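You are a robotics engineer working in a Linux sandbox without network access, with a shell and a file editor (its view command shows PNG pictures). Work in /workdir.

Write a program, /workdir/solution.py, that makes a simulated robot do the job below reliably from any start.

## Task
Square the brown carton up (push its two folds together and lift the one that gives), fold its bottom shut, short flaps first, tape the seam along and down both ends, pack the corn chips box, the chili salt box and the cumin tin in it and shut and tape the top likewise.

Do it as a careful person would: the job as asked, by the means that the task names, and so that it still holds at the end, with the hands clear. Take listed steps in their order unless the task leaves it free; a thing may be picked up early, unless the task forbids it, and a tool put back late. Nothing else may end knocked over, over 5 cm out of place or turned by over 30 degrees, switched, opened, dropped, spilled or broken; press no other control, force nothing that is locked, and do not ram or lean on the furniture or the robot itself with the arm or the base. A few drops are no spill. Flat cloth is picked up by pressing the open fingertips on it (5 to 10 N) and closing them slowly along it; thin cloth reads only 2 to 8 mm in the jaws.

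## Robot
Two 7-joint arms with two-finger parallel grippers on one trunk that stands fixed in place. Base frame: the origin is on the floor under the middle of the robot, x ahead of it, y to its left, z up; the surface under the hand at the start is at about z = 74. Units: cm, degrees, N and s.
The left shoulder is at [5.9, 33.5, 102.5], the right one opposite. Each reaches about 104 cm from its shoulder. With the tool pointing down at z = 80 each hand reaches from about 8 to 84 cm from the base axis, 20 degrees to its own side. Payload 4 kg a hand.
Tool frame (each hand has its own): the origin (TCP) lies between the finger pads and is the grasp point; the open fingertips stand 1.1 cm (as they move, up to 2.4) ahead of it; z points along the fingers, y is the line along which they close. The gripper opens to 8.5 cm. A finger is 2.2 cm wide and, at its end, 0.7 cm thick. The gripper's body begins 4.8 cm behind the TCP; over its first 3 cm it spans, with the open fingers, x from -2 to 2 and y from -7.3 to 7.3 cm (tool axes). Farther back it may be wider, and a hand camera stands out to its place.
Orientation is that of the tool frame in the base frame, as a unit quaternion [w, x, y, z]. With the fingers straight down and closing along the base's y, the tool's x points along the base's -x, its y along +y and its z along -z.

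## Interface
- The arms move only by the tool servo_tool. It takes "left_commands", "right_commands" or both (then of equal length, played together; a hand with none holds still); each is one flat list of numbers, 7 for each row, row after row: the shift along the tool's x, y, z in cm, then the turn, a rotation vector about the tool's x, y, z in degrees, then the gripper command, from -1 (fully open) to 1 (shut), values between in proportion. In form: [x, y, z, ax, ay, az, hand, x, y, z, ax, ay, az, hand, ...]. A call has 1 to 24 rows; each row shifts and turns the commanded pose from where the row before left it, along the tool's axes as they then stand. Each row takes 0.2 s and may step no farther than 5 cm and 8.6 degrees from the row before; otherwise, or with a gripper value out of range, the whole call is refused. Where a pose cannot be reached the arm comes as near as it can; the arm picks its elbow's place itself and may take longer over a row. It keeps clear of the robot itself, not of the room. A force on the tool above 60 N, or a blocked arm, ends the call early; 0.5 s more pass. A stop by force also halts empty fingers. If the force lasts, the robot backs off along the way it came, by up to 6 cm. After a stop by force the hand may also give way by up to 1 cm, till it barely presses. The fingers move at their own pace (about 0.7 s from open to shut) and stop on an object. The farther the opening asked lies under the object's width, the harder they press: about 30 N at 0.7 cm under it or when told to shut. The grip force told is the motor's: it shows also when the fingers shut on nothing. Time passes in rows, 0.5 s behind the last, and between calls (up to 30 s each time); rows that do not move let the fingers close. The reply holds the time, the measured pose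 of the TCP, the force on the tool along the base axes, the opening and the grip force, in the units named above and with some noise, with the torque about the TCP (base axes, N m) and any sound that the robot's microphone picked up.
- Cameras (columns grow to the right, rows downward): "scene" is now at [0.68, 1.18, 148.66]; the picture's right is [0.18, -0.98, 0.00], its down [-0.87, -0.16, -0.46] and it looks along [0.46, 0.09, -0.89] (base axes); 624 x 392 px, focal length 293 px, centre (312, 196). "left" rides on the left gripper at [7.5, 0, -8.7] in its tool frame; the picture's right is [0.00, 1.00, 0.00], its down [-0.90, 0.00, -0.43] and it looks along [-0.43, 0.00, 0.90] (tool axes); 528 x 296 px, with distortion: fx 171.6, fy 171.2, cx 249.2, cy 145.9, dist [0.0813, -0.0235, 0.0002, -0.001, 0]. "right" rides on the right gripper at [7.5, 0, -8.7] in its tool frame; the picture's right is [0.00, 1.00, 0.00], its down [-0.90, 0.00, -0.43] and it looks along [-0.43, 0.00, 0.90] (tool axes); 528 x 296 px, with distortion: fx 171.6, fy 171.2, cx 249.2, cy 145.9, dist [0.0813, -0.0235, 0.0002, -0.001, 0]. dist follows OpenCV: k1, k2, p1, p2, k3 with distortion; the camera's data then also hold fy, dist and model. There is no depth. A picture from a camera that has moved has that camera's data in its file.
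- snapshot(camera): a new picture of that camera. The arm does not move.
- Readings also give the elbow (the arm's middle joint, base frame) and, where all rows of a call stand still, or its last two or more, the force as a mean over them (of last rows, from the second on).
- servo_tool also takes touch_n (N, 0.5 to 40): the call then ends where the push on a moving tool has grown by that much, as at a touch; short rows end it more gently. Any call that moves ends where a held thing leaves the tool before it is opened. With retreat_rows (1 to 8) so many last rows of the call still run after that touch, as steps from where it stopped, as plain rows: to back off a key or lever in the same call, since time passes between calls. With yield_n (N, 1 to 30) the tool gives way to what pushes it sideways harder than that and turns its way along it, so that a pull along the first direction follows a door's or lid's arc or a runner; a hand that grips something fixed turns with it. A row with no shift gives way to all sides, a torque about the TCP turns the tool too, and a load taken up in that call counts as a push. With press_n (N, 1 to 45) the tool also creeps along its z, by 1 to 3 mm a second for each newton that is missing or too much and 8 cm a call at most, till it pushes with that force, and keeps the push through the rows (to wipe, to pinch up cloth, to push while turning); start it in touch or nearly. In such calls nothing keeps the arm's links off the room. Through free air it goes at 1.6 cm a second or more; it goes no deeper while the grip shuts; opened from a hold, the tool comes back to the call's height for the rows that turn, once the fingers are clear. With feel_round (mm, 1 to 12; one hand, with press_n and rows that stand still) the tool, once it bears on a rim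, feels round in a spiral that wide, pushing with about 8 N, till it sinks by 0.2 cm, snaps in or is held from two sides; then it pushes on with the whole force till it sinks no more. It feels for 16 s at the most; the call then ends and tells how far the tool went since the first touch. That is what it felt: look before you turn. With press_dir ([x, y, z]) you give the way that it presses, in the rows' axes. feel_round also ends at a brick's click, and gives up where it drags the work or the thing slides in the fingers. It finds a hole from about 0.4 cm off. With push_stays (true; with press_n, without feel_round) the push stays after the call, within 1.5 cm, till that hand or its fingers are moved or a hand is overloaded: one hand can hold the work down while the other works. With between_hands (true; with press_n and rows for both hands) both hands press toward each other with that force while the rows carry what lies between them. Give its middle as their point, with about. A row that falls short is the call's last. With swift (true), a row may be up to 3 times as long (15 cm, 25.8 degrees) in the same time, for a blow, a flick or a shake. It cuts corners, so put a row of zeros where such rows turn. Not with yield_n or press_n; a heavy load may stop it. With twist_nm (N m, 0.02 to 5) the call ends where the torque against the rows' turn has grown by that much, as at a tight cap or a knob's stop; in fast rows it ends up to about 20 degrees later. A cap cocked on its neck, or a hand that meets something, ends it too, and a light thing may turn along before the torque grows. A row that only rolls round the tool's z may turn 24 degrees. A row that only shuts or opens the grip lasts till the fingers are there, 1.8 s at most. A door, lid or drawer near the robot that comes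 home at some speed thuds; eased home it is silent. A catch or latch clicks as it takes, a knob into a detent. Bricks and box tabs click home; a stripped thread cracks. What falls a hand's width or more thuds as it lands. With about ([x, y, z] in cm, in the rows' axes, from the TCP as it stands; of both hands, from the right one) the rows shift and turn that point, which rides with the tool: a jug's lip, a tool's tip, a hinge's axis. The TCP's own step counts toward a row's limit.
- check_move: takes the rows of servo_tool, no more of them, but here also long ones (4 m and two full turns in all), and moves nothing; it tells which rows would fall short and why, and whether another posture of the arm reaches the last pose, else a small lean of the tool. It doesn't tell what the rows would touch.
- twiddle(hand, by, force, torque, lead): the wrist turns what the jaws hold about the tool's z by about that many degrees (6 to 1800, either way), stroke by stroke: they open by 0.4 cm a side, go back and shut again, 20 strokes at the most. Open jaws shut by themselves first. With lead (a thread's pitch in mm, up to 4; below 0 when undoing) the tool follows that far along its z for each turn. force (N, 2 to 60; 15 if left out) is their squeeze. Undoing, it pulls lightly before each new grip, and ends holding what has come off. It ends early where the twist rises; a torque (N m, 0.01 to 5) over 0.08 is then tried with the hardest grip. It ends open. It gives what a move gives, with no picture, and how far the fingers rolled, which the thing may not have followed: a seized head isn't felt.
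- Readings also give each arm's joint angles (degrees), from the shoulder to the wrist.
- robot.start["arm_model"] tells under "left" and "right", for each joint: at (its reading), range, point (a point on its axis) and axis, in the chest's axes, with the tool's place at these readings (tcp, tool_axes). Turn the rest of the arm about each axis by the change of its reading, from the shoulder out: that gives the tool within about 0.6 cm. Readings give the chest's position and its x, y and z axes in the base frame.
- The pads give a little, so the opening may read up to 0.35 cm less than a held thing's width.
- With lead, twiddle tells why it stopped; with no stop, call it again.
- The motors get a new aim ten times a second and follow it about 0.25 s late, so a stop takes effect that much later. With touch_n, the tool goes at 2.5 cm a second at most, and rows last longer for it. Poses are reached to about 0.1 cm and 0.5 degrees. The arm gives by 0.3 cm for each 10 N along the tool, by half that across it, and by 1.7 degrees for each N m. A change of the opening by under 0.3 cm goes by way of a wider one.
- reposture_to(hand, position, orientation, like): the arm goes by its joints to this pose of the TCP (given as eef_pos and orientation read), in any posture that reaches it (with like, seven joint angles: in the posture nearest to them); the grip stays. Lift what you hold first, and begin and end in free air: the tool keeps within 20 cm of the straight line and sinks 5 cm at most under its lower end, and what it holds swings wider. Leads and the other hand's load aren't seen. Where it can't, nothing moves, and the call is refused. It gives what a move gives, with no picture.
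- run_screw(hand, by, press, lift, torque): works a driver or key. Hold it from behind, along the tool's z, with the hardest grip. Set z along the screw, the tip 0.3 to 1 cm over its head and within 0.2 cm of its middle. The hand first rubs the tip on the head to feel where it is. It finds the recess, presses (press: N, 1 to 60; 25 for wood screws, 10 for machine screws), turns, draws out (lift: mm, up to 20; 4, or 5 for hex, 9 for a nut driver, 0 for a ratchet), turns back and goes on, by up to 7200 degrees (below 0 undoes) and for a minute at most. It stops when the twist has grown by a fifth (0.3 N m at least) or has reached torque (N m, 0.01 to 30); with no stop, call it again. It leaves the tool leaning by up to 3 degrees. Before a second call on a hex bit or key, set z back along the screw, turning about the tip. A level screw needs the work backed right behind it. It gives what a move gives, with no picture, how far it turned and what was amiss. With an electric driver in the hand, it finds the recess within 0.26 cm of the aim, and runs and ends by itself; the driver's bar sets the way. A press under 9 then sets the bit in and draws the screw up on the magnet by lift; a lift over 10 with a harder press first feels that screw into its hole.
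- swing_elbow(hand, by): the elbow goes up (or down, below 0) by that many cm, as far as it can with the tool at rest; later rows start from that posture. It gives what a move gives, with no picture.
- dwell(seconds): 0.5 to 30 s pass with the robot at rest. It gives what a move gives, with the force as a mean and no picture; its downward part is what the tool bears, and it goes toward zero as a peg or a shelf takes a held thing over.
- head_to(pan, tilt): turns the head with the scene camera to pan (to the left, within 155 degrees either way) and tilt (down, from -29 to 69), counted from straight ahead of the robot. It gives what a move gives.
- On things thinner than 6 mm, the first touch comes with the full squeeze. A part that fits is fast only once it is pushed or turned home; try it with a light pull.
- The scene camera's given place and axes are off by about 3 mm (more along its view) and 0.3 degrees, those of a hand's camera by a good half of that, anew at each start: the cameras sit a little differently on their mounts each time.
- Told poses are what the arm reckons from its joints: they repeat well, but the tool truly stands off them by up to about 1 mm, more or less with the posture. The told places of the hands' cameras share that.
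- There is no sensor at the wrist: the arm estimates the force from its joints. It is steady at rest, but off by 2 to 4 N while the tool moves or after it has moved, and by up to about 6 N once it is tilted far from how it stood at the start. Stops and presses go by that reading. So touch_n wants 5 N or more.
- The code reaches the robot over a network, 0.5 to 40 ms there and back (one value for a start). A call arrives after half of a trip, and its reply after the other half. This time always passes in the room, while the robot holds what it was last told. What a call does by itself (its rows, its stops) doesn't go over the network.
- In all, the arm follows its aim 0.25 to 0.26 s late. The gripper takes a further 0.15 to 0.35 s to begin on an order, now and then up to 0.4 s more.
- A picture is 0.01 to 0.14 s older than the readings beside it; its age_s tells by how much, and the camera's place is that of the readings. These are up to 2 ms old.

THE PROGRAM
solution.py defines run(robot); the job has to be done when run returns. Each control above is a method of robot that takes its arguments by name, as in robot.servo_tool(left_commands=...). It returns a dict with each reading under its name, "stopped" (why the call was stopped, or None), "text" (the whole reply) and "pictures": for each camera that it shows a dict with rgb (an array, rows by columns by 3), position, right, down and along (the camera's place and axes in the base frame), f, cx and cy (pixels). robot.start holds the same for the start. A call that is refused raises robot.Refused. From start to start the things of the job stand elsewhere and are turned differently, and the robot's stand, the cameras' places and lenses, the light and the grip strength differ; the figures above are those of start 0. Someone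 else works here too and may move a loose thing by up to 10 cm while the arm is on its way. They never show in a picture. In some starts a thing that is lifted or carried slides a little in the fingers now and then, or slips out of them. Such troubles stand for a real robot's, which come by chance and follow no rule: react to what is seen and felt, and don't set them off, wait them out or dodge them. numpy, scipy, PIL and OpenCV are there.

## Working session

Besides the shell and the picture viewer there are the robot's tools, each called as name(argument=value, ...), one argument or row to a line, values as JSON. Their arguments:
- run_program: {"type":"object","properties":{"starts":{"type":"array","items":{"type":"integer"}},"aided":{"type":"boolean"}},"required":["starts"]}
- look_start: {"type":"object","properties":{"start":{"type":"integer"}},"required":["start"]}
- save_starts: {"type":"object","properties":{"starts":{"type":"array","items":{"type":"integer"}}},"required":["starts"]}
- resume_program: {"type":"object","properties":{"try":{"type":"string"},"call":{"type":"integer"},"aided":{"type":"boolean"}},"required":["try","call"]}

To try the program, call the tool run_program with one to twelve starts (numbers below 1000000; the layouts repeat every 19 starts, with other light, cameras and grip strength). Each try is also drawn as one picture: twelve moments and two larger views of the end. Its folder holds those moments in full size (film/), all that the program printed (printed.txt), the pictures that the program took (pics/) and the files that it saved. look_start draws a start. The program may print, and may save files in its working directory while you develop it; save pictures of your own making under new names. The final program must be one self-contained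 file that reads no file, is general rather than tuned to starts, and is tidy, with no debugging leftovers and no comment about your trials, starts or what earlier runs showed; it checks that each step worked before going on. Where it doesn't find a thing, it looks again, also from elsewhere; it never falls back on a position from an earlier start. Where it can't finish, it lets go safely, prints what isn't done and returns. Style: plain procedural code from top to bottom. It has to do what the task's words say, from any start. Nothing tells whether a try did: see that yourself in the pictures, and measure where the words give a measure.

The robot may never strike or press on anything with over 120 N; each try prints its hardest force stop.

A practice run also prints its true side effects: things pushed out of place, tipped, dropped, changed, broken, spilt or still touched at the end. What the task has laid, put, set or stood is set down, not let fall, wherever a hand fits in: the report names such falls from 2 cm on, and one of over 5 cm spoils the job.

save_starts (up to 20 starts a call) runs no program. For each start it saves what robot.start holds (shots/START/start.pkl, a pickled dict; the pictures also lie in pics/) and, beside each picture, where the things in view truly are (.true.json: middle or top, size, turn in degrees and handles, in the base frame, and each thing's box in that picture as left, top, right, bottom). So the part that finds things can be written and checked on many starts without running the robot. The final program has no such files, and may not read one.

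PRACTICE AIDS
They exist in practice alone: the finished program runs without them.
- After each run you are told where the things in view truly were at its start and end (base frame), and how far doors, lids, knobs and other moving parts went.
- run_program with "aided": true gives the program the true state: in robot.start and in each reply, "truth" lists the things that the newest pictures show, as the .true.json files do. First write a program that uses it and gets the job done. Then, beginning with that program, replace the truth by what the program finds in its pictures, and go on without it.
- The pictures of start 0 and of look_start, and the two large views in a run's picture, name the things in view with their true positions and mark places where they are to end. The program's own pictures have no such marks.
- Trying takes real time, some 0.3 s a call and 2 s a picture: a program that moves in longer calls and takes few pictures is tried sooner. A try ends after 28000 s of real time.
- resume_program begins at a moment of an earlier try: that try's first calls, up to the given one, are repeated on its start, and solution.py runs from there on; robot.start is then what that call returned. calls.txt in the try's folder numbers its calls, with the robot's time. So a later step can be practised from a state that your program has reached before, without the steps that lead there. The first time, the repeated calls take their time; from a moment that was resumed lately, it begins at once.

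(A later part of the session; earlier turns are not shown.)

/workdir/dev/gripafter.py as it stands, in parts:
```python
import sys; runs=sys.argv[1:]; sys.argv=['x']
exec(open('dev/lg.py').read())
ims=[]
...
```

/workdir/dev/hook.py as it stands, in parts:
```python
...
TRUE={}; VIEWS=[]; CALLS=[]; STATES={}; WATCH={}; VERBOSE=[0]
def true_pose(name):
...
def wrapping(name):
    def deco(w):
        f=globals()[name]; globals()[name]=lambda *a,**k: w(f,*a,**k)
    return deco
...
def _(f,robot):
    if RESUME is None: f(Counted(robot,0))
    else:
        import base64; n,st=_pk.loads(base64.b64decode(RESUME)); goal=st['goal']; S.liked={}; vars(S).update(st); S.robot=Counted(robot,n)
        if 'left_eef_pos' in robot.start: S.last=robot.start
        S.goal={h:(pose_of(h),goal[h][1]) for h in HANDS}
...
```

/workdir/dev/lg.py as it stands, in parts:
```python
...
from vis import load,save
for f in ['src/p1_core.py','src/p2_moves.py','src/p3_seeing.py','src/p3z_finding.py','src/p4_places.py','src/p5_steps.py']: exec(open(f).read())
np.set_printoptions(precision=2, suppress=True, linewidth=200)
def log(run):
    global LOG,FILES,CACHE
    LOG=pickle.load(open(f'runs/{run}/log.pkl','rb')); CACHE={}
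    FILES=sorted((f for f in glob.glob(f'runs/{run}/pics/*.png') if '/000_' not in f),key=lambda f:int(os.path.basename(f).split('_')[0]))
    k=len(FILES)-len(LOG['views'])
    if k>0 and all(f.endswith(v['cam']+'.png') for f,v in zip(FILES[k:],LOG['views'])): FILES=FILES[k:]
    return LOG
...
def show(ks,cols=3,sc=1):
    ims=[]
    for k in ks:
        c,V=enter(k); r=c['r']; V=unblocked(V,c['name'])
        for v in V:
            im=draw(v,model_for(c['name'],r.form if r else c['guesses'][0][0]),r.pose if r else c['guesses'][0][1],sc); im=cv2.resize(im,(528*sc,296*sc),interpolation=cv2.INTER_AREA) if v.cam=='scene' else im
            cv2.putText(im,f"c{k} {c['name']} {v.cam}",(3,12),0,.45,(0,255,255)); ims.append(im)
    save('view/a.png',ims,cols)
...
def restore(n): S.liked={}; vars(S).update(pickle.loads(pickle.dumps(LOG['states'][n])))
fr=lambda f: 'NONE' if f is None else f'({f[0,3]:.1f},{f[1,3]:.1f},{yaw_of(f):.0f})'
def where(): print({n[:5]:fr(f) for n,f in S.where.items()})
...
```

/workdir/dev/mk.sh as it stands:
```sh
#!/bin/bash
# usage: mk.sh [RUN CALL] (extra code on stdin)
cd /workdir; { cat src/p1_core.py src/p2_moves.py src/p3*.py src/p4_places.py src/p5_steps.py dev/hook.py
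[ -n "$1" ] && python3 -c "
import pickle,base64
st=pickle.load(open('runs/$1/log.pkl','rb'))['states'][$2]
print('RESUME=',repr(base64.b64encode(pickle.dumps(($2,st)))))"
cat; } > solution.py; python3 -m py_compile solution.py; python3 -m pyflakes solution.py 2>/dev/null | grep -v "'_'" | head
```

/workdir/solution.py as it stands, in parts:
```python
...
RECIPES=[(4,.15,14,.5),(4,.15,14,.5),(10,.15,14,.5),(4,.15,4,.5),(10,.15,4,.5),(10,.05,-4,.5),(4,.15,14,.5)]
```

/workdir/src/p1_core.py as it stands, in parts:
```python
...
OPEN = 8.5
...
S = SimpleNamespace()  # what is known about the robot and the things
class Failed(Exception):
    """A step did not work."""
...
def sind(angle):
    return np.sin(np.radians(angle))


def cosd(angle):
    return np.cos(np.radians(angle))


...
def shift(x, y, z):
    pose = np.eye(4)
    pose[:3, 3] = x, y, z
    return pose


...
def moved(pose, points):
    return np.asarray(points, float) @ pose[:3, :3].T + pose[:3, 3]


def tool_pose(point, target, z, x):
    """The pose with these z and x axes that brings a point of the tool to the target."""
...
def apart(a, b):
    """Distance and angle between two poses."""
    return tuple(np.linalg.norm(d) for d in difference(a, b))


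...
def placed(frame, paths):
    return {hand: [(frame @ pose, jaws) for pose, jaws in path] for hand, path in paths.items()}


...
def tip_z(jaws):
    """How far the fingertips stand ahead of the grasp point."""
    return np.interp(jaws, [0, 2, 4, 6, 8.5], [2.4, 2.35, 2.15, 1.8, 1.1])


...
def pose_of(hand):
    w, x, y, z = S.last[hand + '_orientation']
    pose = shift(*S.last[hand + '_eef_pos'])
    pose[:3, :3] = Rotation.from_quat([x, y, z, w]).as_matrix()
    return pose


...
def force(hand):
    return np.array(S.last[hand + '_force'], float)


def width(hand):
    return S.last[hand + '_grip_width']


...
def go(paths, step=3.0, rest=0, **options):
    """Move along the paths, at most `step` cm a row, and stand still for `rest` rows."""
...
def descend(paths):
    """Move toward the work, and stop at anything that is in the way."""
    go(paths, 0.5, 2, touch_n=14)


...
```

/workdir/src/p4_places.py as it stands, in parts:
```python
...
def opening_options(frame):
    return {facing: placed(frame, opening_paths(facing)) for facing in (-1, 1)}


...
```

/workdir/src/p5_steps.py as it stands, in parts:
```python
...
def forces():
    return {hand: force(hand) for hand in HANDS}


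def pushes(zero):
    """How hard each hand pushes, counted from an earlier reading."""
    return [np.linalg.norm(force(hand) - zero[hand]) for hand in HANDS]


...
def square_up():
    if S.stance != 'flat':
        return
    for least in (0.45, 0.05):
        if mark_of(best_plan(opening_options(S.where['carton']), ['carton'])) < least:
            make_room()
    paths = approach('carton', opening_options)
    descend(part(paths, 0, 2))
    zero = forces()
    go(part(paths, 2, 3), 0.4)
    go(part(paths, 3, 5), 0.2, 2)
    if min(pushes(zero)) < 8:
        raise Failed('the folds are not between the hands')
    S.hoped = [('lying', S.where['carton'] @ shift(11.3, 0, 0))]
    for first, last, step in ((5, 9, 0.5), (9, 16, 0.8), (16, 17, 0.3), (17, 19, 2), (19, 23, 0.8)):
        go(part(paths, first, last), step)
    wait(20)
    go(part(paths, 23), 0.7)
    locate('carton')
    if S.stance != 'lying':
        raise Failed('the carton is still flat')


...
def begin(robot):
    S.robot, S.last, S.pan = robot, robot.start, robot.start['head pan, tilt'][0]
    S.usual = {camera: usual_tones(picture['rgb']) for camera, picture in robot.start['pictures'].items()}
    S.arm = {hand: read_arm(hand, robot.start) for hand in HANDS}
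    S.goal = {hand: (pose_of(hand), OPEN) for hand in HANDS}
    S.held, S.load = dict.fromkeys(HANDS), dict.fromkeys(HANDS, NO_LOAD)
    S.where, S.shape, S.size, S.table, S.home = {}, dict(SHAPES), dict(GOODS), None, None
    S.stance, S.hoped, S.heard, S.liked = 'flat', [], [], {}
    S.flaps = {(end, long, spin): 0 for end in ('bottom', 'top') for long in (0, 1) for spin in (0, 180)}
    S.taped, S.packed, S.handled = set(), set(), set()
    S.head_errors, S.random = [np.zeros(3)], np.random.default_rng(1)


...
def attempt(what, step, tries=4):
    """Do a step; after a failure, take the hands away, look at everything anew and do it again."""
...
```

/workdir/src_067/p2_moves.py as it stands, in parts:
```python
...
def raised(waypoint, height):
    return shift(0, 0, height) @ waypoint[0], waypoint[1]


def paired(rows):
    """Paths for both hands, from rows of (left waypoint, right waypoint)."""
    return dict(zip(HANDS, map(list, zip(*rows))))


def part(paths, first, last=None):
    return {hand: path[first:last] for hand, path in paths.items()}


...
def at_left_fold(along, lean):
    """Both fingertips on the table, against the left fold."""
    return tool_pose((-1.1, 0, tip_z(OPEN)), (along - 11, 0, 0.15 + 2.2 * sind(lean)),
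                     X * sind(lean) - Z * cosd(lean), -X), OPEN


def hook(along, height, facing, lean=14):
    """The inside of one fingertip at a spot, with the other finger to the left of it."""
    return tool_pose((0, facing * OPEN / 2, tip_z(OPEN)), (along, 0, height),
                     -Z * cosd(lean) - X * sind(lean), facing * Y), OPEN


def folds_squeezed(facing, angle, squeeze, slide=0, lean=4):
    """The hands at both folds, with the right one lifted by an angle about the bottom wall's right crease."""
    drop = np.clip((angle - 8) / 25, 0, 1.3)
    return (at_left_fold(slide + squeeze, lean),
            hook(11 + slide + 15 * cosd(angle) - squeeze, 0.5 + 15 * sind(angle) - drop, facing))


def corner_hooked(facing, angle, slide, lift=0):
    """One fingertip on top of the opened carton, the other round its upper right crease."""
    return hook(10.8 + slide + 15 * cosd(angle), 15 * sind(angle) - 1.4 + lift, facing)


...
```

resume_program(
  try="071_start56",
  call=27,
  aided=true,
)

```text
start 56: the program ran to its end; ended at 207 s after 145 calls; force stops 0; side effects: none; picture: runs/073_start56/film.png
truly, at the start (base frame, cm): brown carton middle [55.3, -21.6, 74.2], turned -62.0 degrees; corn chips box middle [37.1, 2.2, 76.0], turned -87.0 degrees; brown carton inside top [51.3, -23.7, 81.8], turned -62.0 degrees; chili salt box middle [52.8, 0.3, 75.8], turned 67.0 degrees; cumin tin middle [62.6, 1.4, 75.9], turned 160.0 degrees; brown carton left bottom flap middle [46.1, -22.5, 74.8], turned to 0.0 degrees (shut 90.0, open 0.0); brown carton front bottom flap middle [47.4, -25.8, 74.2], turned to 0.0 degrees (shut 90.0, open 0.0); brown carton back bottom flap middle [54.3, -39.0, 75.1], turned to 0.0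 degrees (shut 90.0, open 0.0); brown carton left wall middle [53.7, -18.5, 74.8], turned to 2.0 degrees (shut 90.0, open 0.0); brown carton back wall middle [62.2, -34.9, 75.1], turned to 178.0 degrees (shut 90.0, open 0.0); brown carton left top flap middle [61.2, -14.6, 74.8], turned to 0.0 degrees (shut 90.0, open 0.0); brown carton front top flap middle [63.2, -17.5, 74.2], turned to 0.0 degrees (shut 90.0, open 0.0); brown carton back top flap middle [70.1, -30.8, 75.1], turned to 0.0 degrees (shut 90.0, open 0.0); red tape gun middle [57.0, -56.4, 76.9], turned 12.0 degrees
truly, at the end (base frame, cm): brown carton middle [59.1, -25.0, 74.2], turned -69.0 degrees; corn chips box middle [37.1, 2.2, 76.0], turned -87.0 degrees; brown carton inside top [54.9, -26.6, 81.8], turned -69.0 degrees; chili salt box middle [52.8, 0.3, 75.8], turned 67.0 degrees; cumin tin middle [62.6, 1.4, 75.9], turned 160.0 degrees; brown carton right wall middle [65.6, -42.4, 74.4], turned to 2.0 degrees (shut 90.0, open 0.0); brown carton back wall middle [64.3, -39.1, 75.1], turned to 178.0 degrees (shut 90.0, open 0.0); brown carton right bottom flap middle [57.6, -45.3, 74.4], turned to 0.1 degrees (shut 90.0, open 0.0); brown carton left wall middle [57.8, -21.7, 74.8], turned to 2.0 degrees (shut 90.0, open 0.0); brown carton left bottom flap middle [49.9, -24.7, 74.8], turned to 0.2 degrees (shut 90.0, open 0.0); brown carton back top flap middle [72.7, -35.9, 75.1], turned to 0.0 degrees (shut 90.0, open 0.0); brown carton back bottom flap middle [56.0, -42.2, 75.1], turned to 0.0 degrees (shut 90.0, open 0.0); red tape gun middle [57.9, -59.4, 76.9], turned 1.0 degrees; brown carton front bottom flap middle [50.8, -28.1, 74.2], turned to -0.0 degrees (shut 90.0, open 0.0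); brown carton left top flap middle [65.8, -18.7, 74.8], turned to 0.0 degrees (shut 90.0, open 0.0); brown carton front top flap middle [67.4, -21.9, 74.2], turned to 0.1 degrees (shut 90.0, open 0.0)
truly, parts that move: brown carton left bottom flap turns from 90 (shut) to 0 (open) degrees: 0 at the start, 0 to 0.3 on the way, 0.2 at the end; brown carton front bottom flap turns from 90 (shut) to 0 (open) degrees: 0 at the start, 0 to 0.2 on the way, -0 at the end; brown carton back bottom flap turns from 90 (shut) to 0 (open) degrees: 0 at the start, 0 to 0 on the way, 0 at the end; brown carton left wall turns from 90 (shut) to 0 (open) degrees: 2 at the start, 2 to 6.3 on the way, 2 at the end; brown carton back wall turns from 90 (shut) to 0 (open) degrees: 178 at the start, 173.7 to 178 on the way, 178 at the end; brown carton left top flap turns from 90 (shut) to 0 (open) degrees: 0 at the start, 0 to 0 on the way, 0 at the end; brown carton front top flap turns from 90 (shut) to 0 (open) degrees: 0 at the start, 0 to 0.1 on the way, 0.1 at the end; brown carton back top flap turns from 90 (shut) to 0 (open) degrees: 0 at the start, 0 to 0 on the way, 0 at the end
dict_keys([])
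(4, 0.15, 14, 0.5, 1.2) flat [0.1 0.2] 1.1 9:0.6/2.1 15:0.6/2.2 20:0.7/2.2 26:0.7/2.3 32:0.7/2.4 33:0.8/2.5 33:0.8/2.6 34:0.8/2.7 tilt [1.2 3.3 0.8] [ 3.3 -0.8  1.1]
(4, 0.15, 14, 0.5, 1.2) flat [0.1 0.2] 1.1 9:0.6/2.1 16:0.6/2.2 21:0.7/2.3 25:0.7/2.3 31:0.7/2.4 32:0.8/2.6 33:0.8/2.6 33:0.8/2.6 tilt [1.1 3.3 0.8] [ 3.5 -0.7  1.1]
(10, 0.15, 14, 0.5, 1.2) flat [0.1 0.2] 1.1 9:0.6/2.0 13:0.6/2.1 21:0.6/2.2 25:0.7/2.3 31:0.7/2.4 37:0.7/2.4 38:0.8/2.5 38:0.8/2.6 tilt [-0.   2.5  0.4] [ 3.2 -0.6  1.3]
(4, 0.15, 4, 0.5, 1.2) flat [0.1 0.2] 1.1 7:0.5/1.9 13:0.6/2.0 19:0.6/2.1 25:0.4/2.5 30:0.5/2.5 34:0.5/2.6 35:0.5/2.7 35:0.6/2.7 tilt [ 0.1  2.9 -0. ] [ 2.  -0.5  1.2]
(10, 0.15, 4, 0.5, 1.2) flat [0.1 0.2] 1.1 5:0.6/1.9 9:0.5/1.9 15:0.2/2.4 tilt [ 0.4  0.7 -0.6] [ 0.7 -0.2  0.4]
   ! tape gun moved [ 0.1 -0.6  0. ] #139
   ! tape gun moved [ 0.3 -0.7  0. ] #145
(10, 0.05, -4, 0.5, 1.2) flat [0.2 0.6] 0.9 1:0.4/1.0 1:0.3/1.1 4:0.3/1.0 2:0.3/1.0 4:0.3/1.1 2:0.3/1.0 3:0.3/1.1 4:0.3/1.1 tilt [ 0.2 -0.1 -0.2] [-0.1  0.  -0.1]
   ! tape gun moved [ 0.4 -1.1  0. ] #149
   ! tape gun moved [ 0.1 -0.6  0. ] #151
(4, 0.15, 14, 0.5, 1.2) flat [1.1 0.2] 1.1 10:0.6/2.0 16:0.6/2.1 20:0.7/2.2 26:0.7/2.4 30:0.8/2.5 30:0.8/2.6 31:0.8/2.6 31:0.8/2.6 tilt [1.8 3.6 2. ] [ 3.8 -1.9  1.1]
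{'name': 'brown carton left wall', 'centre': [57.8, -21.7, 74.8], 'moves': 'turns', 'axis': [-0.94, -0.35, 0.0], 'pivot': [60.5, -28.8, 74.9], 'now': 2.0, 'shut_open': [90.0, 0.0]}
```

```bash
cd /workdir && cat > dev/open_exp.py <<'E'
def truth(C):
    S.robot.snapshot(camera='scene'); inv=np.linalg.inv(C); g=lambda n: TRUE.get(n,{})
    f=g('brown carton').get('centre'); a=g('brown carton left wall').get('now') or 180-g('brown carton back wall').get('now',180)
    return (moved(inv,f) if f else np.full(3,np.nan)),a
def pair(facing,ll,lh,rl,rh,sq,up):
    l=tool_pose((-1.1,0,tip_z(OPEN)),(sq-11,0,lh+2.2*sind(ll)),X*sind(ll)-Z*cosd(ll),-X),OPEN
    return l,hook(26-sq,rh+up,facing,rl)
def trial(C,facing,ll,lh,rl,rh,up=1.2):
    P=lambda *rows: placed(C,paired([pair(facing,ll,lh,rl,rh,*r) for r in rows]))
    go(P((-1.2,0)),.5,1); z=forces(); out=[]
    go(P((.6,0)),.4); go(P((.6,up)),.2)
    for sq in np.arange(.6,2.4,.33):
        go(P((sq,up)),.2,2); f,a=truth(C); F=pushes(z)
        if a>3.2 or F[0]<3: break
    print((ll,lh,rl,rh),f'F{F[0]:.0f} a{a:.1f} z{f[2]:.1f}',end=' | ')
    go(P((.5,up),(.5,0),(-1.2,0)),.3)
    f,a=truth(C)
    return C@shift(np.nan_to_num(f[0]-.1),0,0)
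def run(robot):
    begin(robot); C=S.where['carton']
    opts=opening_options(C); key=min(opts,key=lambda k:apart(opts[k]['right'][0][0],pose_of('right'))[1])
    descend(part(opts[key],0,2))
    for r in RECIPES:
        try: C=trial(C,key,*r)
        except Failed as t: print(r,t); return
E
dev/mk.sh 071_start56 27 < <(cat dev/open_exp.py; echo 'RECIPES=[(ll,.15,rl,rh) for rh in (.5,.8,.25) for rl in (8,5,2) for ll in (4,8,12)]+[(8,lh,4,.5) for lh in (0,.3)]')
```

```text
(no output)
```

resume_program(
  try="071_start56",
  call=27,
  aided=true,
)

```text
start 56: the program ran to its end; ended at 474 s after 404 calls; force stops 0; side effects: carton back is still touched; picture: runs/074_start56/film.png
truly, at the start (base frame, cm): brown carton middle [55.3, -21.6, 74.2], turned -62.0 degrees; corn chips box middle [37.1, 2.2, 76.0], turned -87.0 degrees; brown carton inside top [51.3, -23.7, 81.8], turned -62.0 degrees; chili salt box middle [52.8, 0.3, 75.8], turned 67.0 degrees; cumin tin middle [62.6, 1.4, 75.9], turned 160.0 degrees; brown carton left bottom flap middle [46.1, -22.5, 74.8], turned to 0.0 degrees (shut 90.0, open 0.0); brown carton front bottom flap middle [47.4, -25.8, 74.2], turned to 0.0 degrees (shut 90.0, open 0.0); brown carton back bottom flap middle [54.3, -39.0, 75.1], turned to 0.0 degrees (shut 90.0, open 0.0); brown carton left wall middle [53.7, -18.5, 74.8], turned to 2.0 degrees (shut 90.0, open 0.0); brown carton back wall middle [62.2, -34.9, 75.1], turned to 178.0 degrees (shut 90.0, open 0.0); brown carton left top flap middle [61.2, -14.6, 74.8], turned to 0.0 degrees (shut 90.0, open 0.0); brown carton front top flap middle [63.2, -17.5, 74.2], turned to 0.0 degrees (shut 90.0, open 0.0); brown carton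 back top flap middle [70.1, -30.8, 75.1], turned to 0.0 degrees (shut 90.0, open 0.0); red tape gun middle [57.0, -56.4, 76.9], turned 12.0 degrees
truly, at the end (base frame, cm): brown carton middle [53.9, -18.2, 74.4], turned -63.0 degrees; corn chips box middle [37.1, 2.2, 76.0], turned -87.0 degrees; brown carton inside top [50.0, -20.4, 82.1], turned -63.0 degrees; chili salt box middle [53.3, 1.8, 75.8], turned 66.0 degrees; cumin tin middle [62.6, 1.4, 75.9], turned 160.0 degrees; brown carton back wall middle [60.8, -31.6, 75.0], turned to 178.0 degrees (shut 90.0, open 0.0); brown carton left wall middle [52.3, -15.1, 75.1], turned to 2.0 degrees (shut 90.0, open 0.0); brown carton back bottom flap middle [52.9, -35.6, 75.0], turned to 0.1 degrees (shut 90.0, open 0.0); brown carton back top flap middle [68.7, -27.5, 75.0], turned to -0.0 degrees (shut 90.0, open 0.0); brown carton left bottom flap middle [44.7, -19.0, 75.1], turned to -0.0 degrees (shut 90.0, open 0.0); brown carton left top flap middle [59.8, -11.2, 75.1], turned to -0.2 degrees (shut 90.0, open 0.0); brown carton front bottom flap middle [46.0, -22.3, 74.4], turned to 0.3 degrees (shut 90.0, open 0.0); brown carton front top flap middle [61.8, -14.1, 74.4], turned to 0.5 degrees (shut 90.0, open 0.0); red tape gun middle [57.0, -56.4, 76.9], turned 12.0 degrees; carton leaflet middle [86.4, -20.1, 87.3], turned -75.0 degrees
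truly, parts that move: brown carton left bottom flap turns from 90 (shut) to 0 (open) degrees: 0 at the start, -0.2 to 0.5 on the way, -0 at the end; brown carton front bottom flap turns from 90 (shut) to 0 (open) degrees: 0 at the start, 0 to 0.3 on the way, 0.3 at the end; brown carton back bottom flap turns from 90 (shut) to 0 (open) degrees: 0 at the start, 0 to 0.1 on the way, 0.1 at the end; brown carton left wall turns from 90 (shut) to 0 (open) degrees: 2 at the start, 2 to 8.9 on the way, 2 at the end; brown carton back wall turns from 90 (shut) to 0 (open) degrees: 178 at the start, 171.2 to 178 on the way, 178 at the end; brown carton left top flap turns from 90 (shut) to 0 (open) degrees: 0 at the start, -0.2 to 0 on the way, -0.2 at the end; brown carton front top flap turns from 90 (shut) to 0 (open) degrees: 0 at the start, 0 to 0.6 on the way, 0.5 at the end; brown carton back top flap turns from 90 (shut) to 0 (open) degrees: 0 at the start, 0 to 0.1 on the way, -0 at the end
(4, 0.15, 8, 0.5) F33 a2.1 z0.8 | (8, 0.15, 8, 0.5) F33 a2.0 z0.8 | (12, 0.15, 8, 0.5) F35 a2.0 z0.8 | (4, 0.15, 5, 0.5) F34 a2.0 z0.8 | (8, 0.15, 5, 0.5) F35 a2.1 z0.8 | (12, 0.15, 5, 0.5) F2 a2.0 z0.5 | (4, 0.15, 2, 0.5) F34 a3.8 z0.7 | (8, 0.15, 2, 0.5) F33 a2.0 z0.8 | (12, 0.15, 2, 0.5) F25 a3.8 z0.6 | (4, 0.15, 8, 0.8) F29 a8.9 z0.2 | (8, 0.15, 8, 0.8) F32 a2.1 z0.7 | (12, 0.15, 8, 0.8) F2 a2.0 z0.2 | (4, 0.15, 5, 0.8) F33 a2.1 z0.7 | (8, 0.15, 5, 0.8) F32 a2.1 z0.7 | (12, 0.15, 5, 0.8) F1 a2.0 z0.2 | (4, 0.15, 2, 0.8) F33 a2.1 z0.7 | (8, 0.15, 2, 0.8) F5 a2.0 z0.2 | (12, 0.15, 2, 0.8) F1 a2.0 z0.2 | (4, 0.15, 8, 0.25) F32 a2.0 z0.8 | (8, 0.15, 8, 0.25) F0 a2.0 z0.2 |    ! chili salt box moved [0.1 0.8 0. ] #315
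(12, 0.15, 8, 0.25) F1 a2.0 z0.2 | (4, 0.15, 5, 0.25) F21 a6.6 z0.2 | (8, 0.15, 5, 0.25) F19 a6.9 z0.2 |    ! chili salt box moved [0.3 0.6 0. ] #348
(12, 0.15, 5, 0.25) F1 a2.0 z0.2 | (4, 0.15, 2, 0.25) F29 a2.0 z0.6 | (8, 0.15, 2, 0.25) F27 a4.4 z0.3 | (12, 0.15, 2, 0.25) F22 a4.8 z0.2 | (8, 0, 4, 0.5) F13 a6.4 z0.2 | (8, 0.3, 4, 0.5) F30 a2.1 z0.6 |
```

```bash
cd /workdir && cat > dev/open_exp.py <<'E'
def truth():
    S.robot.snapshot(camera='scene'); g=lambda n: TRUE.get(n,{})
    return g('brown carton left wall').get('now') or 180-g('brown carton back wall').get('now',180)
def pair(facing,ll,lh,rl,rh,sq,up,lift=0):
    l=tool_pose((-1.1,0,tip_z(OPEN)),(sq-11,0,lh+2.2*sind(ll)),X*sind(ll)-Z*cosd(ll),-X),OPEN
    return raised(l,lift),raised(hook(26-sq,rh+up,facing,rl),lift)
def trial(facing,ll,lh,rl,rh,up=1.2):
    truth(); C=true_pose('carton'); C=S.where['carton'] if C is None else C
    P=lambda *rows: placed(C,paired([pair(facing,ll,lh,rl,rh,*r) for r in rows]))
    go(P((-1.2,0,2)),1,2); z=forces(); go(P((-1.2,0)),.5,2); down=(force('left')-z['left'])[2]; z=forces()
    go(P((.6,0)),.4); go(P((.6,up)),.2)
    for sq in np.arange(.6,2.4,.33):
        go(P((sq,up)),.2,2); a=truth(); F=pushes(z)
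        if a>3.2 or F[1]<3: break
    print(ll,lh,rl,rh,f': d{down:.0f} F{F[1]:.0f} a{a:.0f}',end=' | ')
    go(P((.5,up),(.5,0),(-1.2,0),(-1.2,0,2)),.3)
def run(robot):
    begin(robot); C=S.where['carton']
    opts=opening_options(C); key=min(opts,key=lambda k:apart(opts[k]['right'][0][0],pose_of('right'))[1])
    for r in RECIPES:
        try: trial(key,*r)
        except Failed as t: print(r,t); return
E
dev/mk.sh 071_start56 27 < <(cat dev/open_exp.py; echo 'RECIPES=[(ll,lh,14,rh) for rh in (.5,.7,.9,1.05) for ll,lh in ((4,.15),(4,-.1),(7,-.1),(10,-.1),(13,-.1))]')
```

```text
(no output)
```

resume_program(
  try="071_start56",
  call=27,
  aided=true,
)

```text
start 56: the program ran to its end; ended at 358 s after 232 calls; force stops 0; side effects: none; picture: runs/075_start56/film.png
truly, at the start (base frame, cm): brown carton middle [55.3, -21.6, 74.2], turned -62.0 degrees; corn chips box middle [37.1, 2.2, 76.0], turned -87.0 degrees; brown carton inside top [51.3, -23.7, 81.8], turned -62.0 degrees; chili salt box middle [52.8, 0.3, 75.8], turned 67.0 degrees; cumin tin middle [62.6, 1.4, 75.9], turned 160.0 degrees; brown carton left bottom flap middle [46.1, -22.5, 74.8], turned to 0.0 degrees (shut 90.0, open 0.0); brown carton front bottom flap middle [47.4, -25.8, 74.2], turned to 0.0 degrees (shut 90.0, open 0.0); brown carton back bottom flap middle [54.3, -39.0, 75.1], turned to 0.0 degrees (shut 90.0, open 0.0); brown carton left wall middle [53.7, -18.5, 74.8], turned to 2.0 degrees (shut 90.0, open 0.0); brown carton back wall middle [62.2, -34.9, 75.1], turned to 178.0 degrees (shut 90.0, open 0.0); brown carton left top flap middle [61.2, -14.6, 74.8], turned to 0.0 degrees (shut 90.0, open 0.0); brown carton front top flap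 middle [63.2, -17.5, 74.2], turned to 0.0 degrees (shut 90.0, open 0.0); brown carton back top flap middle [70.1, -30.8, 75.1], turned to 0.0 degrees (shut 90.0, open 0.0); red tape gun middle [57.0, -56.4, 76.9], turned 12.0 degrees
truly, at the end (base frame, cm): brown carton middle [53.8, -17.8, 74.2], turned -62.0 degrees; corn chips box middle [37.1, 2.2, 76.0], turned -87.0 degrees; brown carton inside top [49.9, -19.9, 81.8], turned -62.0 degrees; chili salt box middle [53.3, 2.4, 75.8], turned 66.0 degrees; cumin tin middle [62.6, 1.4, 75.9], turned 160.0 degrees; brown carton back wall middle [60.9, -31.0, 75.1], turned to 178.0 degrees (shut 90.0, open 0.0); brown carton left wall middle [52.2, -14.7, 74.8], turned to 2.0 degrees (shut 90.0, open 0.0); brown carton back bottom flap middle [53.1, -35.2, 75.1], turned to 0.0 degrees (shut 90.0, open 0.0); brown carton back top flap middle [68.7, -26.8, 75.1], turned to 0.0 degrees (shut 90.0, open 0.0); brown carton left bottom flap middle [44.7, -18.7, 74.8], turned to 0.0 degrees (shut 90.0, open 0.0); brown carton left top flap middle [59.7, -10.7, 74.8], turned to 0.0 degrees (shut 90.0, open 0.0); brown carton front bottom flap middle [46.0, -22.0, 74.2], turned to 0.2 degrees (shut 90.0, open 0.0); brown carton front top flap middle [61.7, -13.6, 74.2], turned to 0.0 degrees (shut 90.0, open 0.0); red tape gun middle [57.0, -56.4, 76.9], turned 12.0 degrees; carton leaflet middle [86.4, -20.1, 87.3], turned -75.0 degrees
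truly, parts that move: brown carton left bottom flap turns from 90 (shut) to 0 (open) degrees: 0 at the start, 0 to 0 on the way, 0 at the end; brown carton front bottom flap turns from 90 (shut) to 0 (open) degrees: 0 at the start, 0 to 0.3 on the way, 0.2 at the end; brown carton back bottom flap turns from 90 (shut) to 0 (open) degrees: 0 at the start, 0 to 0 on the way, 0 at the end; brown carton left wall turns from 90 (shut) to 0 (open) degrees: 2 at the start, 2 to 9.9 on the way, 2 at the end; brown carton back wall turns from 90 (shut) to 0 (open) degrees: 178 at the start, 170.2 to 178 on the way, 178 at the end; brown carton left top flap turns from 90 (shut) to 0 (open) degrees: 0 at the start, 0 to 0 on the way, 0 at the end; brown carton front top flap turns from 90 (shut) to 0 (open) degrees: 0 at the start, 0 to 0 on the way, 0 at the end; brown carton back top flap turns from 90 (shut) to 0 (open) degrees: 0 at the start, 0 to 0 on the way, 0 at the end
4 0.15 14 0.5 : d1 F28 a10 | 4 -0.1 14 0.5 : d1 F28 a2 | 7 -0.1 14 0.5 : d1 F33 a2 | 10 -0.1 14 0.5 : d1 F30 a2 | 13 -0.1 14 0.5 : d1 F30 a2 | 4 0.15 14 0.7 : d1 F12 a6 | 4 -0.1 14 0.7 : d2 F18 a8 | 7 -0.1 14 0.7 : d2 F12 a8 | 10 -0.1 14 0.7 : d1 F18 a8 | 13 -0.1 14 0.7 : d1 F26 a10 | 4 0.15 14 0.9 : d-1 F11 a8 | 4 -0.1 14 0.9 : d3 F11 a8 | 7 -0.1 14 0.9 : d4 F13 a7 | 10 -0.1 14 0.9 : d2 F9 a7 |    ! chili salt box moved [0.2 0.7 0. ] #208
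13 -0.1 14 0.9 : d6 F11 a8 | 4 0.15 14 1.05 : d1 F17 a8 | 4 -0.1 14 1.05 : d2 F17 a8 |    ! chili salt box moved [0.1 0.7 0. ] #235
7 -0.1 14 1.05 : d5 F14 a8 |    ! chili salt box moved [0.2 0.6 0. ] #244
10 -0.1 14 1.05 : d5 F2 a2 | 13 -0.1 14 1.05 : d7 F1 a2 |
```

```bash
cd /workdir && python3 - <<'E'
import re
p='src/p2_moves.py'; s=open(p).read()
old=s[s.index('def folds_squeezed'):s.index('def corner_hooked')]
new='''def folds_squeezed(facing, angle, squeeze, slide=0, lean=4):
    """The hands at both folds, with the right one lifted by an angle about the bottom wall's right crease.

    The flat carton gives only if the right fingertip pushes level with the crease between the two layers.
    """
    height = np.interp(angle, (8, 40), (S.crease, -0.8)) + 15 * sind(angle)
    return at_left_fold(slide + squeeze, lean), hook(11 + slide + 15 * cosd(angle) - squeeze, height, facing)


'''
s=s.replace(old,new); open(p,'w').write(s)
p='src/p5_steps.py'; s=open(p).read()
old=s[s.index("    if min(pushes(zero)) < 8:\n        raise Failed('the folds"):s.index("        go(part(paths, first, last), step)")]
new='''    if min(pushes(zero)) < 8:
        S.crease -= 0.12
        raise Failed('the folds are not between the hands')
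    go(part(paths, 5, 10), 0.5, 2)
    if min(pushes(zero)) > 13:
        go({hand: path[8:0:-1] for hand, path in paths.items()}, 0.5)
        S.crease += 0.12
        raise Failed('the fold does not give')
    S.hoped = [('lying', S.where['carton'] @ shift(11.3, 0, 0))]
    for first, last, step in ((10, 16, 0.8), (16, 17, 0.3), (17, 19, 2), (19, 23, 0.8)):
'''
s=s.replace(old,new).replace("S.stance, S.hoped, S.heard, S.liked = 'flat', [], [], {}","S.stance, S.crease, S.hoped, S.heard, S.liked = 'flat', 0.85, [], [], {}"); open(p,'w').write(s)
for p in ('dev/hook.py','dev/lg.py'):
    s=open(p).read(); s=s.replace("S.liked={};","S.liked={}; S.crease=0.85;"); open(p,'w').write(s)
E
grep -n "liked" dev/*.py | cut -c1-120
cat > dev/open_exp2.py <<'E'
@wrapping('pushes')
def _(f,z):
    r=f(z); S.robot.snapshot(camera='scene'); g=lambda n: TRUE.get(n,{})
    print(np.round(r),'a',g('brown carton left wall').get('now') or 180-g('brown carton back wall').get('now',180),end=' '); return r
def run(robot):
    begin(robot); S.crease=CREASE
    attempt('square up',square_up,TRIES); print(S.crease,S.stance)
E
dev/mk.sh 071_start56 27 < <(cat dev/open_exp2.py; echo 'CREASE=.35; TRIES=4')
```

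```text
dev/hook.py:89:        import base64; n,st=_pk.loads(base64.b64decode(RESUME)); goal=st['goal']; S.liked={}; S.crease=0.
dev/lg.py:48:def restore(n): S.liked={}; S.crease=0.85; vars(S).update(pickle.loads(pickle.dumps(LOG['states'][n])))
```

resume_program(
  try="071_start56",
  call=27,
  aided=true,
)

```text
start 56: the program ran to its end; ended at 209 s after 58 calls; force stops 0; side effects: none; picture: runs/076_start56/film.png
truly, at the start (base frame, cm): brown carton middle [55.3, -21.6, 74.2], turned -62.0 degrees; corn chips box middle [37.1, 2.2, 76.0], turned -87.0 degrees; brown carton inside top [51.3, -23.7, 81.8], turned -62.0 degrees; chili salt box middle [52.8, 0.3, 75.8], turned 67.0 degrees; cumin tin middle [62.6, 1.4, 75.9], turned 160.0 degrees; brown carton left bottom flap middle [46.1, -22.5, 74.8], turned to 0.0 degrees (shut 90.0, open 0.0); brown carton front bottom flap middle [47.4, -25.8, 74.2], turned to 0.0 degrees (shut 90.0, open 0.0); brown carton back bottom flap middle [54.3, -39.0, 75.1], turned to 0.0 degrees (shut 90.0, open 0.0); brown carton left wall middle [53.7, -18.5, 74.8], turned to 2.0 degrees (shut 90.0, open 0.0); brown carton back wall middle [62.2, -34.9, 75.1], turned to 178.0 degrees (shut 90.0, open 0.0); brown carton left top flap middle [61.2, -14.6, 74.8], turned to 0.0 degrees (shut 90.0, open 0.0); brown carton front top flap middle [63.2, -17.5, 74.2], turned to 0.0 degrees (shut 90.0, open 0.0); brown carton back top flap middle [70.1, -30.8, 75.1], turned to 0.0 degrees (shut 90.0, open 0.0); red tape gun middle [57.0, -56.4, 76.9], turned 12.0 degrees
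truly, at the end (base frame, cm): brown carton middle [60.4, -31.5, 74.2], turned -63.0 degrees; corn chips box middle [37.1, 2.2, 76.0], turned -87.0 degrees; chili salt box middle [52.8, 0.3, 75.8], turned 67.0 degrees; cumin tin middle [62.6, 1.4, 75.9], turned 160.0 degrees; brown carton right wall middle [65.5, -41.4, 81.9], turned to 90.7 degrees (shut 90.0, open 0.0); brown carton back wall middle [60.3, -31.4, 89.5], turned to 89.3 degrees (shut 90.0, open 0.0); brown carton left wall middle [55.2, -21.5, 81.9], turned to 90.7 degrees (shut 90.0, open 0.0); brown carton right top flap middle [73.0, -37.5, 81.9], turned to -0.0 degrees (shut 90.0, open 0.0); brown carton right bottom flap middle [58.0, -45.3, 81.9], turned to -0.0 degrees (shut 90.0, open 0.0); brown carton left top flap middle [62.8, -17.6, 81.9], turned to 0.0 degrees (shut 90.0, open 0.0); brown carton back top flap middle [68.2, -27.3, 89.5], turned to 0.0 degrees (shut 90.0, open 0.0); brown carton left bottom flap middle [47.7, -25.4, 81.9], turned to 0.0 degrees (shut 90.0, open 0.0); brown carton back bottom flap middle [52.4, -35.4, 89.5], turned to 0.0 degrees (shut 90.0, open 0.0); red tape gun middle [57.0, -56.4, 76.9], turned 12.0 degrees; brown carton front top flap middle [68.3, -27.4, 74.2], turned to 0.1 degrees (shut 90.0, open 0.0); brown carton front bottom flap middle [52.5, -35.6, 74.2], turned to 0.2 degrees (shut 90.0, open 0.0)
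truly, parts that move: brown carton left bottom flap turns from 90 (shut) to 0 (open) degrees: 0 at the start, 0 to 0 on the way, 0 at the end; brown carton front bottom flap turns from 90 (shut) to 0 (open) degrees: 0 at the start, 0 to 0.2 on the way, 0.2 at the end; brown carton back bottom flap turns from 90 (shut) to 0 (open) degrees: 0 at the start, 0 to 0 on the way, 0 at the end; brown carton left wall turns from 90 (shut) to 0 (open) degrees: 2 at the start, 2 to 133.9 on the way, 90.7 at the end; brown carton back wall turns from 90 (shut) to 0 (open) degrees: 178 at the start, 46.1 to 178 on the way, 89.3 at the end; brown carton left top flap turns from 90 (shut) to 0 (open) degrees: 0 at the start, 0 to 0 on the way, 0 at the end; brown carton front top flap turns from 90 (shut) to 0 (open) degrees: 0 at the start, 0 to 0.1 on the way, 0.1 at the end; brown carton back top flap turns from 90 (shut) to 0 (open) degrees: 0 at the start, 0 to 0 on the way, 0 at the end
su#27 [34. 28.] a 2.0 [14. 17.] a 2.0    FAIL #40 square_up
square up: the fold does not give
   see carton c3 #58 flat q0.39 s500 err [-0.8  0.5] 1
[33. 29.] a 9.0 [4. 5.] a 37.4 0.47 lying
```

```bash
cd /workdir && dev/mk.sh 071_start56 27 < <(cat dev/open_exp2.py; echo 'CREASE=1.05; TRIES=4')
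```

```text
(no output)
```

resume_program(
  try="071_start56",
  call=27,
  aided=true,
)

```text
start 56: the program ran to its end; ended at 129 s after 21 calls; force stops 0; side effects: none; picture: runs/077_start56/film.png
truly, at the start (base frame, cm): brown carton middle [55.3, -21.6, 74.2], turned -62.0 degrees; corn chips box middle [37.1, 2.2, 76.0], turned -87.0 degrees; brown carton inside top [51.3, -23.7, 81.8], turned -62.0 degrees; chili salt box middle [52.8, 0.3, 75.8], turned 67.0 degrees; cumin tin middle [62.6, 1.4, 75.9], turned 160.0 degrees; brown carton left bottom flap middle [46.1, -22.5, 74.8], turned to 0.0 degrees (shut 90.0, open 0.0); brown carton front bottom flap middle [47.4, -25.8, 74.2], turned to 0.0 degrees (shut 90.0, open 0.0); brown carton back bottom flap middle [54.3, -39.0, 75.1], turned to 0.0 degrees (shut 90.0, open 0.0); brown carton left wall middle [53.7, -18.5, 74.8], turned to 2.0 degrees (shut 90.0, open 0.0); brown carton back wall middle [62.2, -34.9, 75.1], turned to 178.0 degrees (shut 90.0, open 0.0); brown carton left top flap middle [61.2, -14.6, 74.8], turned to 0.0 degrees (shut 90.0, open 0.0); brown carton front top flap middle [63.2, -17.5, 74.2], turned to 0.0 degrees (shut 90.0, open 0.0); brown carton back top flap middle [70.1, -30.8, 75.1], turned to 0.0 degrees (shut 90.0, open 0.0); red tape gun middle [57.0, -56.4, 76.9], turned 12.0 degrees
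truly, at the end (base frame, cm): brown carton middle [60.5, -31.8, 74.2], turned -63.0 degrees; corn chips box middle [37.1, 2.2, 76.0], turned -87.0 degrees; chili salt box middle [52.8, 0.3, 75.8], turned 67.0 degrees; cumin tin middle [62.6, 1.4, 75.9], turned 160.0 degrees; brown carton right wall middle [65.5, -41.6, 81.9], turned to 91.1 degrees (shut 90.0, open 0.0); brown carton back wall middle [60.4, -31.5, 89.5], turned to 88.9 degrees (shut 90.0, open 0.0); brown carton left wall middle [55.4, -21.7, 81.9], turned to 91.1 degrees (shut 90.0, open 0.0); brown carton right bottom flap middle [58.0, -45.5, 81.9], turned to 0.0 degrees (shut 90.0, open 0.0); brown carton right top flap middle [73.1, -37.8, 81.9], turned to 0.0 degrees (shut 90.0, open 0.0); brown carton left bottom flap middle [47.8, -25.6, 81.9], turned to -0.0 degrees (shut 90.0, open 0.0); brown carton back bottom flap middle [52.5, -35.6, 89.5], turned to 0.0 degrees (shut 90.0, open 0.0); brown carton back top flap middle [68.3, -27.5, 89.5], turned to 0.0 degrees (shut 90.0, open 0.0); brown carton left top flap middle [62.9, -17.8, 81.9], turned to -0.0 degrees (shut 90.0, open 0.0); red tape gun middle [57.0, -56.4, 76.9], turned 12.0 degrees; brown carton front bottom flap middle [52.6, -35.8, 74.2], turned to 0.1 degrees (shut 90.0, open 0.0); carton leaflet middle [86.4, -20.1, 87.3], turned -75.0 degrees
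truly, parts that move: brown carton left bottom flap turns from 90 (shut) to 0 (open) degrees: 0 at the start, 0 to 0 on the way, -0 at the end; brown carton front bottom flap turns from 90 (shut) to 0 (open) degrees: 0 at the start, 0 to 0.2 on the way, 0.1 at the end; brown carton back bottom flap turns from 90 (shut) to 0 (open) degrees: 0 at the start, 0 to 0 on the way, 0 at the end; brown carton left wall turns from 90 (shut) to 0 (open) degrees: 2 at the start, 2 to 134.3 on the way, 91.1 at the end; brown carton back wall turns from 90 (shut) to 0 (open) degrees: 178 at the start, 45.7 to 178 on the way, 88.9 at the end; brown carton left top flap turns from 90 (shut) to 0 (open) degrees: 0 at the start, 0 to 0 on the way, -0 at the end; brown carton front top flap turns from 90 (shut) to 0 (open) degrees: 0 at the start, 0 to 0.1 on the way, 0.1 at the end; brown carton back top flap turns from 90 (shut) to 0 (open) degrees: 0 at the start, 0 to 0 on the way, 0 at the end
su#27 [33. 27.] a 9.5 [6. 8.] a 35.6 1.05 lying
```

```bash
cd /workdir && sed -i 's/if min(pushes(zero)) > 13:/if min(pushes(zero)) > 11:/' src/p5_steps.py && python3 - <<'E'
import sys; sys.argv=['x']
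exec(open('dev/lg.py').read())
log('071_start54')
for k,c in enumerate(LOG['calls']):
    if 440<c['n']<550: print(k,c['n'],c['name'],fr(c['r'].pose if c['r'] else None),fr(c['true']),c['r'] and (round(c['r'].quality,2),round(c['r'].seen)),[fr(g[1]) for g in c['guesses']][:2],len(c['ids']))
restore(-490); where(); print(S.held,pose_of('left')[:3,3],force('left'),width('left'))
show([38,39,42],cols=3)
E
sed -n 478,505p runs/071_start54/calls.txt | tr '\n' ';'
```

```text
36 451 carton (38.0,-17.8,-120) (38.0,-18.0,-120) (np.float64(0.3), 497) ['(38.0,-18.0,-120)'] 3
37 466 carton (36.8,-17.2,-120) (36.9,-17.2,-120) (np.float64(0.32), 301) ['(38.0,-17.8,-120)'] 3
38 476 corn chips box (31.3,16.7,-16) (31.4,16.6,164) (np.float64(0.47), 330) ['(31.3,16.5,-16)'] 2
39 485 carton NONE (53.5,-22.6,-58) None ['(36.8,-17.2,-120)'] 2
40 502 leaflet (76.1,-16.7,-87) NONE (np.float64(0.47), 221) ['(75.3,-16.8,-90)'] 4
41 502 tape gun (47.5,-63.5,32) (47.5,-63.7,33) (np.float64(0.51), 652) ['(47.6,-63.4,32)'] 4
42 502 carton NONE (53.6,-22.2,-59) None ['(36.8,-17.2,-120)'] 4
43 502 carton (53.5,-22.0,-59) (53.6,-22.2,-59) (np.float64(0.45), 380) ['(36.8,-17.2,-120)'] 4
44 502 corn chips box (35.2,15.5,-16) (35.3,15.5,164) (np.float64(0.36), 514) ['(60.0,-15.0,0)', '(60.0,-15.0,0)'] 4
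45 502 chili salt box (39.2,4.6,108) (39.3,4.4,108) (np.float64(0.42), 416) ['(39.2,4.5,108)'] 4
46 502 cumin tin (52.2,2.2,0) (52.2,2.1,-85) (np.float64(0.57), 218) ['(52.3,2.3,0)'] 4
47 510 corn chips box (35.3,15.6,-16) (35.3,15.5,164) (np.float64(0.45), 310) ['(35.2,15.5,-16)', '(35.2,15.5,-16)'] 3
48 518 carton (53.3,-22.2,-59) (53.6,-22.2,-59) (np.float64(0.25), 279) ['(53.5,-22.0,-59)'] 2
49 534 corn chips box (53.2,-22.3,31) (53.4,-22.2,-149) (np.float64(0.37), 260) ['(53.3,-22.2,31)', '(53.3,-22.2,31)'] 2
50 540 chili salt box (39.3,4.4,107) (39.3,4.4,108) (np.float64(0.42), 254) ['(39.2,4.6,108)'] 2
{'leafl': '(75.3,-16.8,-90)', 'carto': '(36.8,-17.2,-120)', 'chili': '(39.2,4.5,108)', 'cumin': '(52.3,2.3,0)', 'tape ': '(47.6,-63.4,32)'}
{'left': 'corn chips box', 'right': None} [33.55 16.03 84.45] [ 1.2 -0.2 -1.9] 5.4
478 893.7 s servo_tool;479 896.0 s servo_tool;480 901.1 s servo_tool;481 906.4 s servo_tool;482 909.1 s servo_tool;483 910.8 s head_to;484 910.8 s snapshot;485 911.0 s snapshot;486 916.7 s servo_tool;487 921.1 s servo_tool;488 926.4 s servo_tool;489 928.1 s servo_tool;490 929.6 s dwell;491 930.9 s servo_tool;492 932.5 s servo_tool;493 935.0 s servo_tool;494 940.3 s servo_tool;495 942.8 s reposture_to;496 945.2 s reposture_to;497 945.2 s snapshot;498 945.4 s snapshot;499 946.6 s head_to;500 946.7 s snapshot;501 948.3 s head_to;502 948.3 s snapshot;503 960.7 s reposture_to;504 962.8 s reposture_to;505 965.0 s reposture_to;
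```

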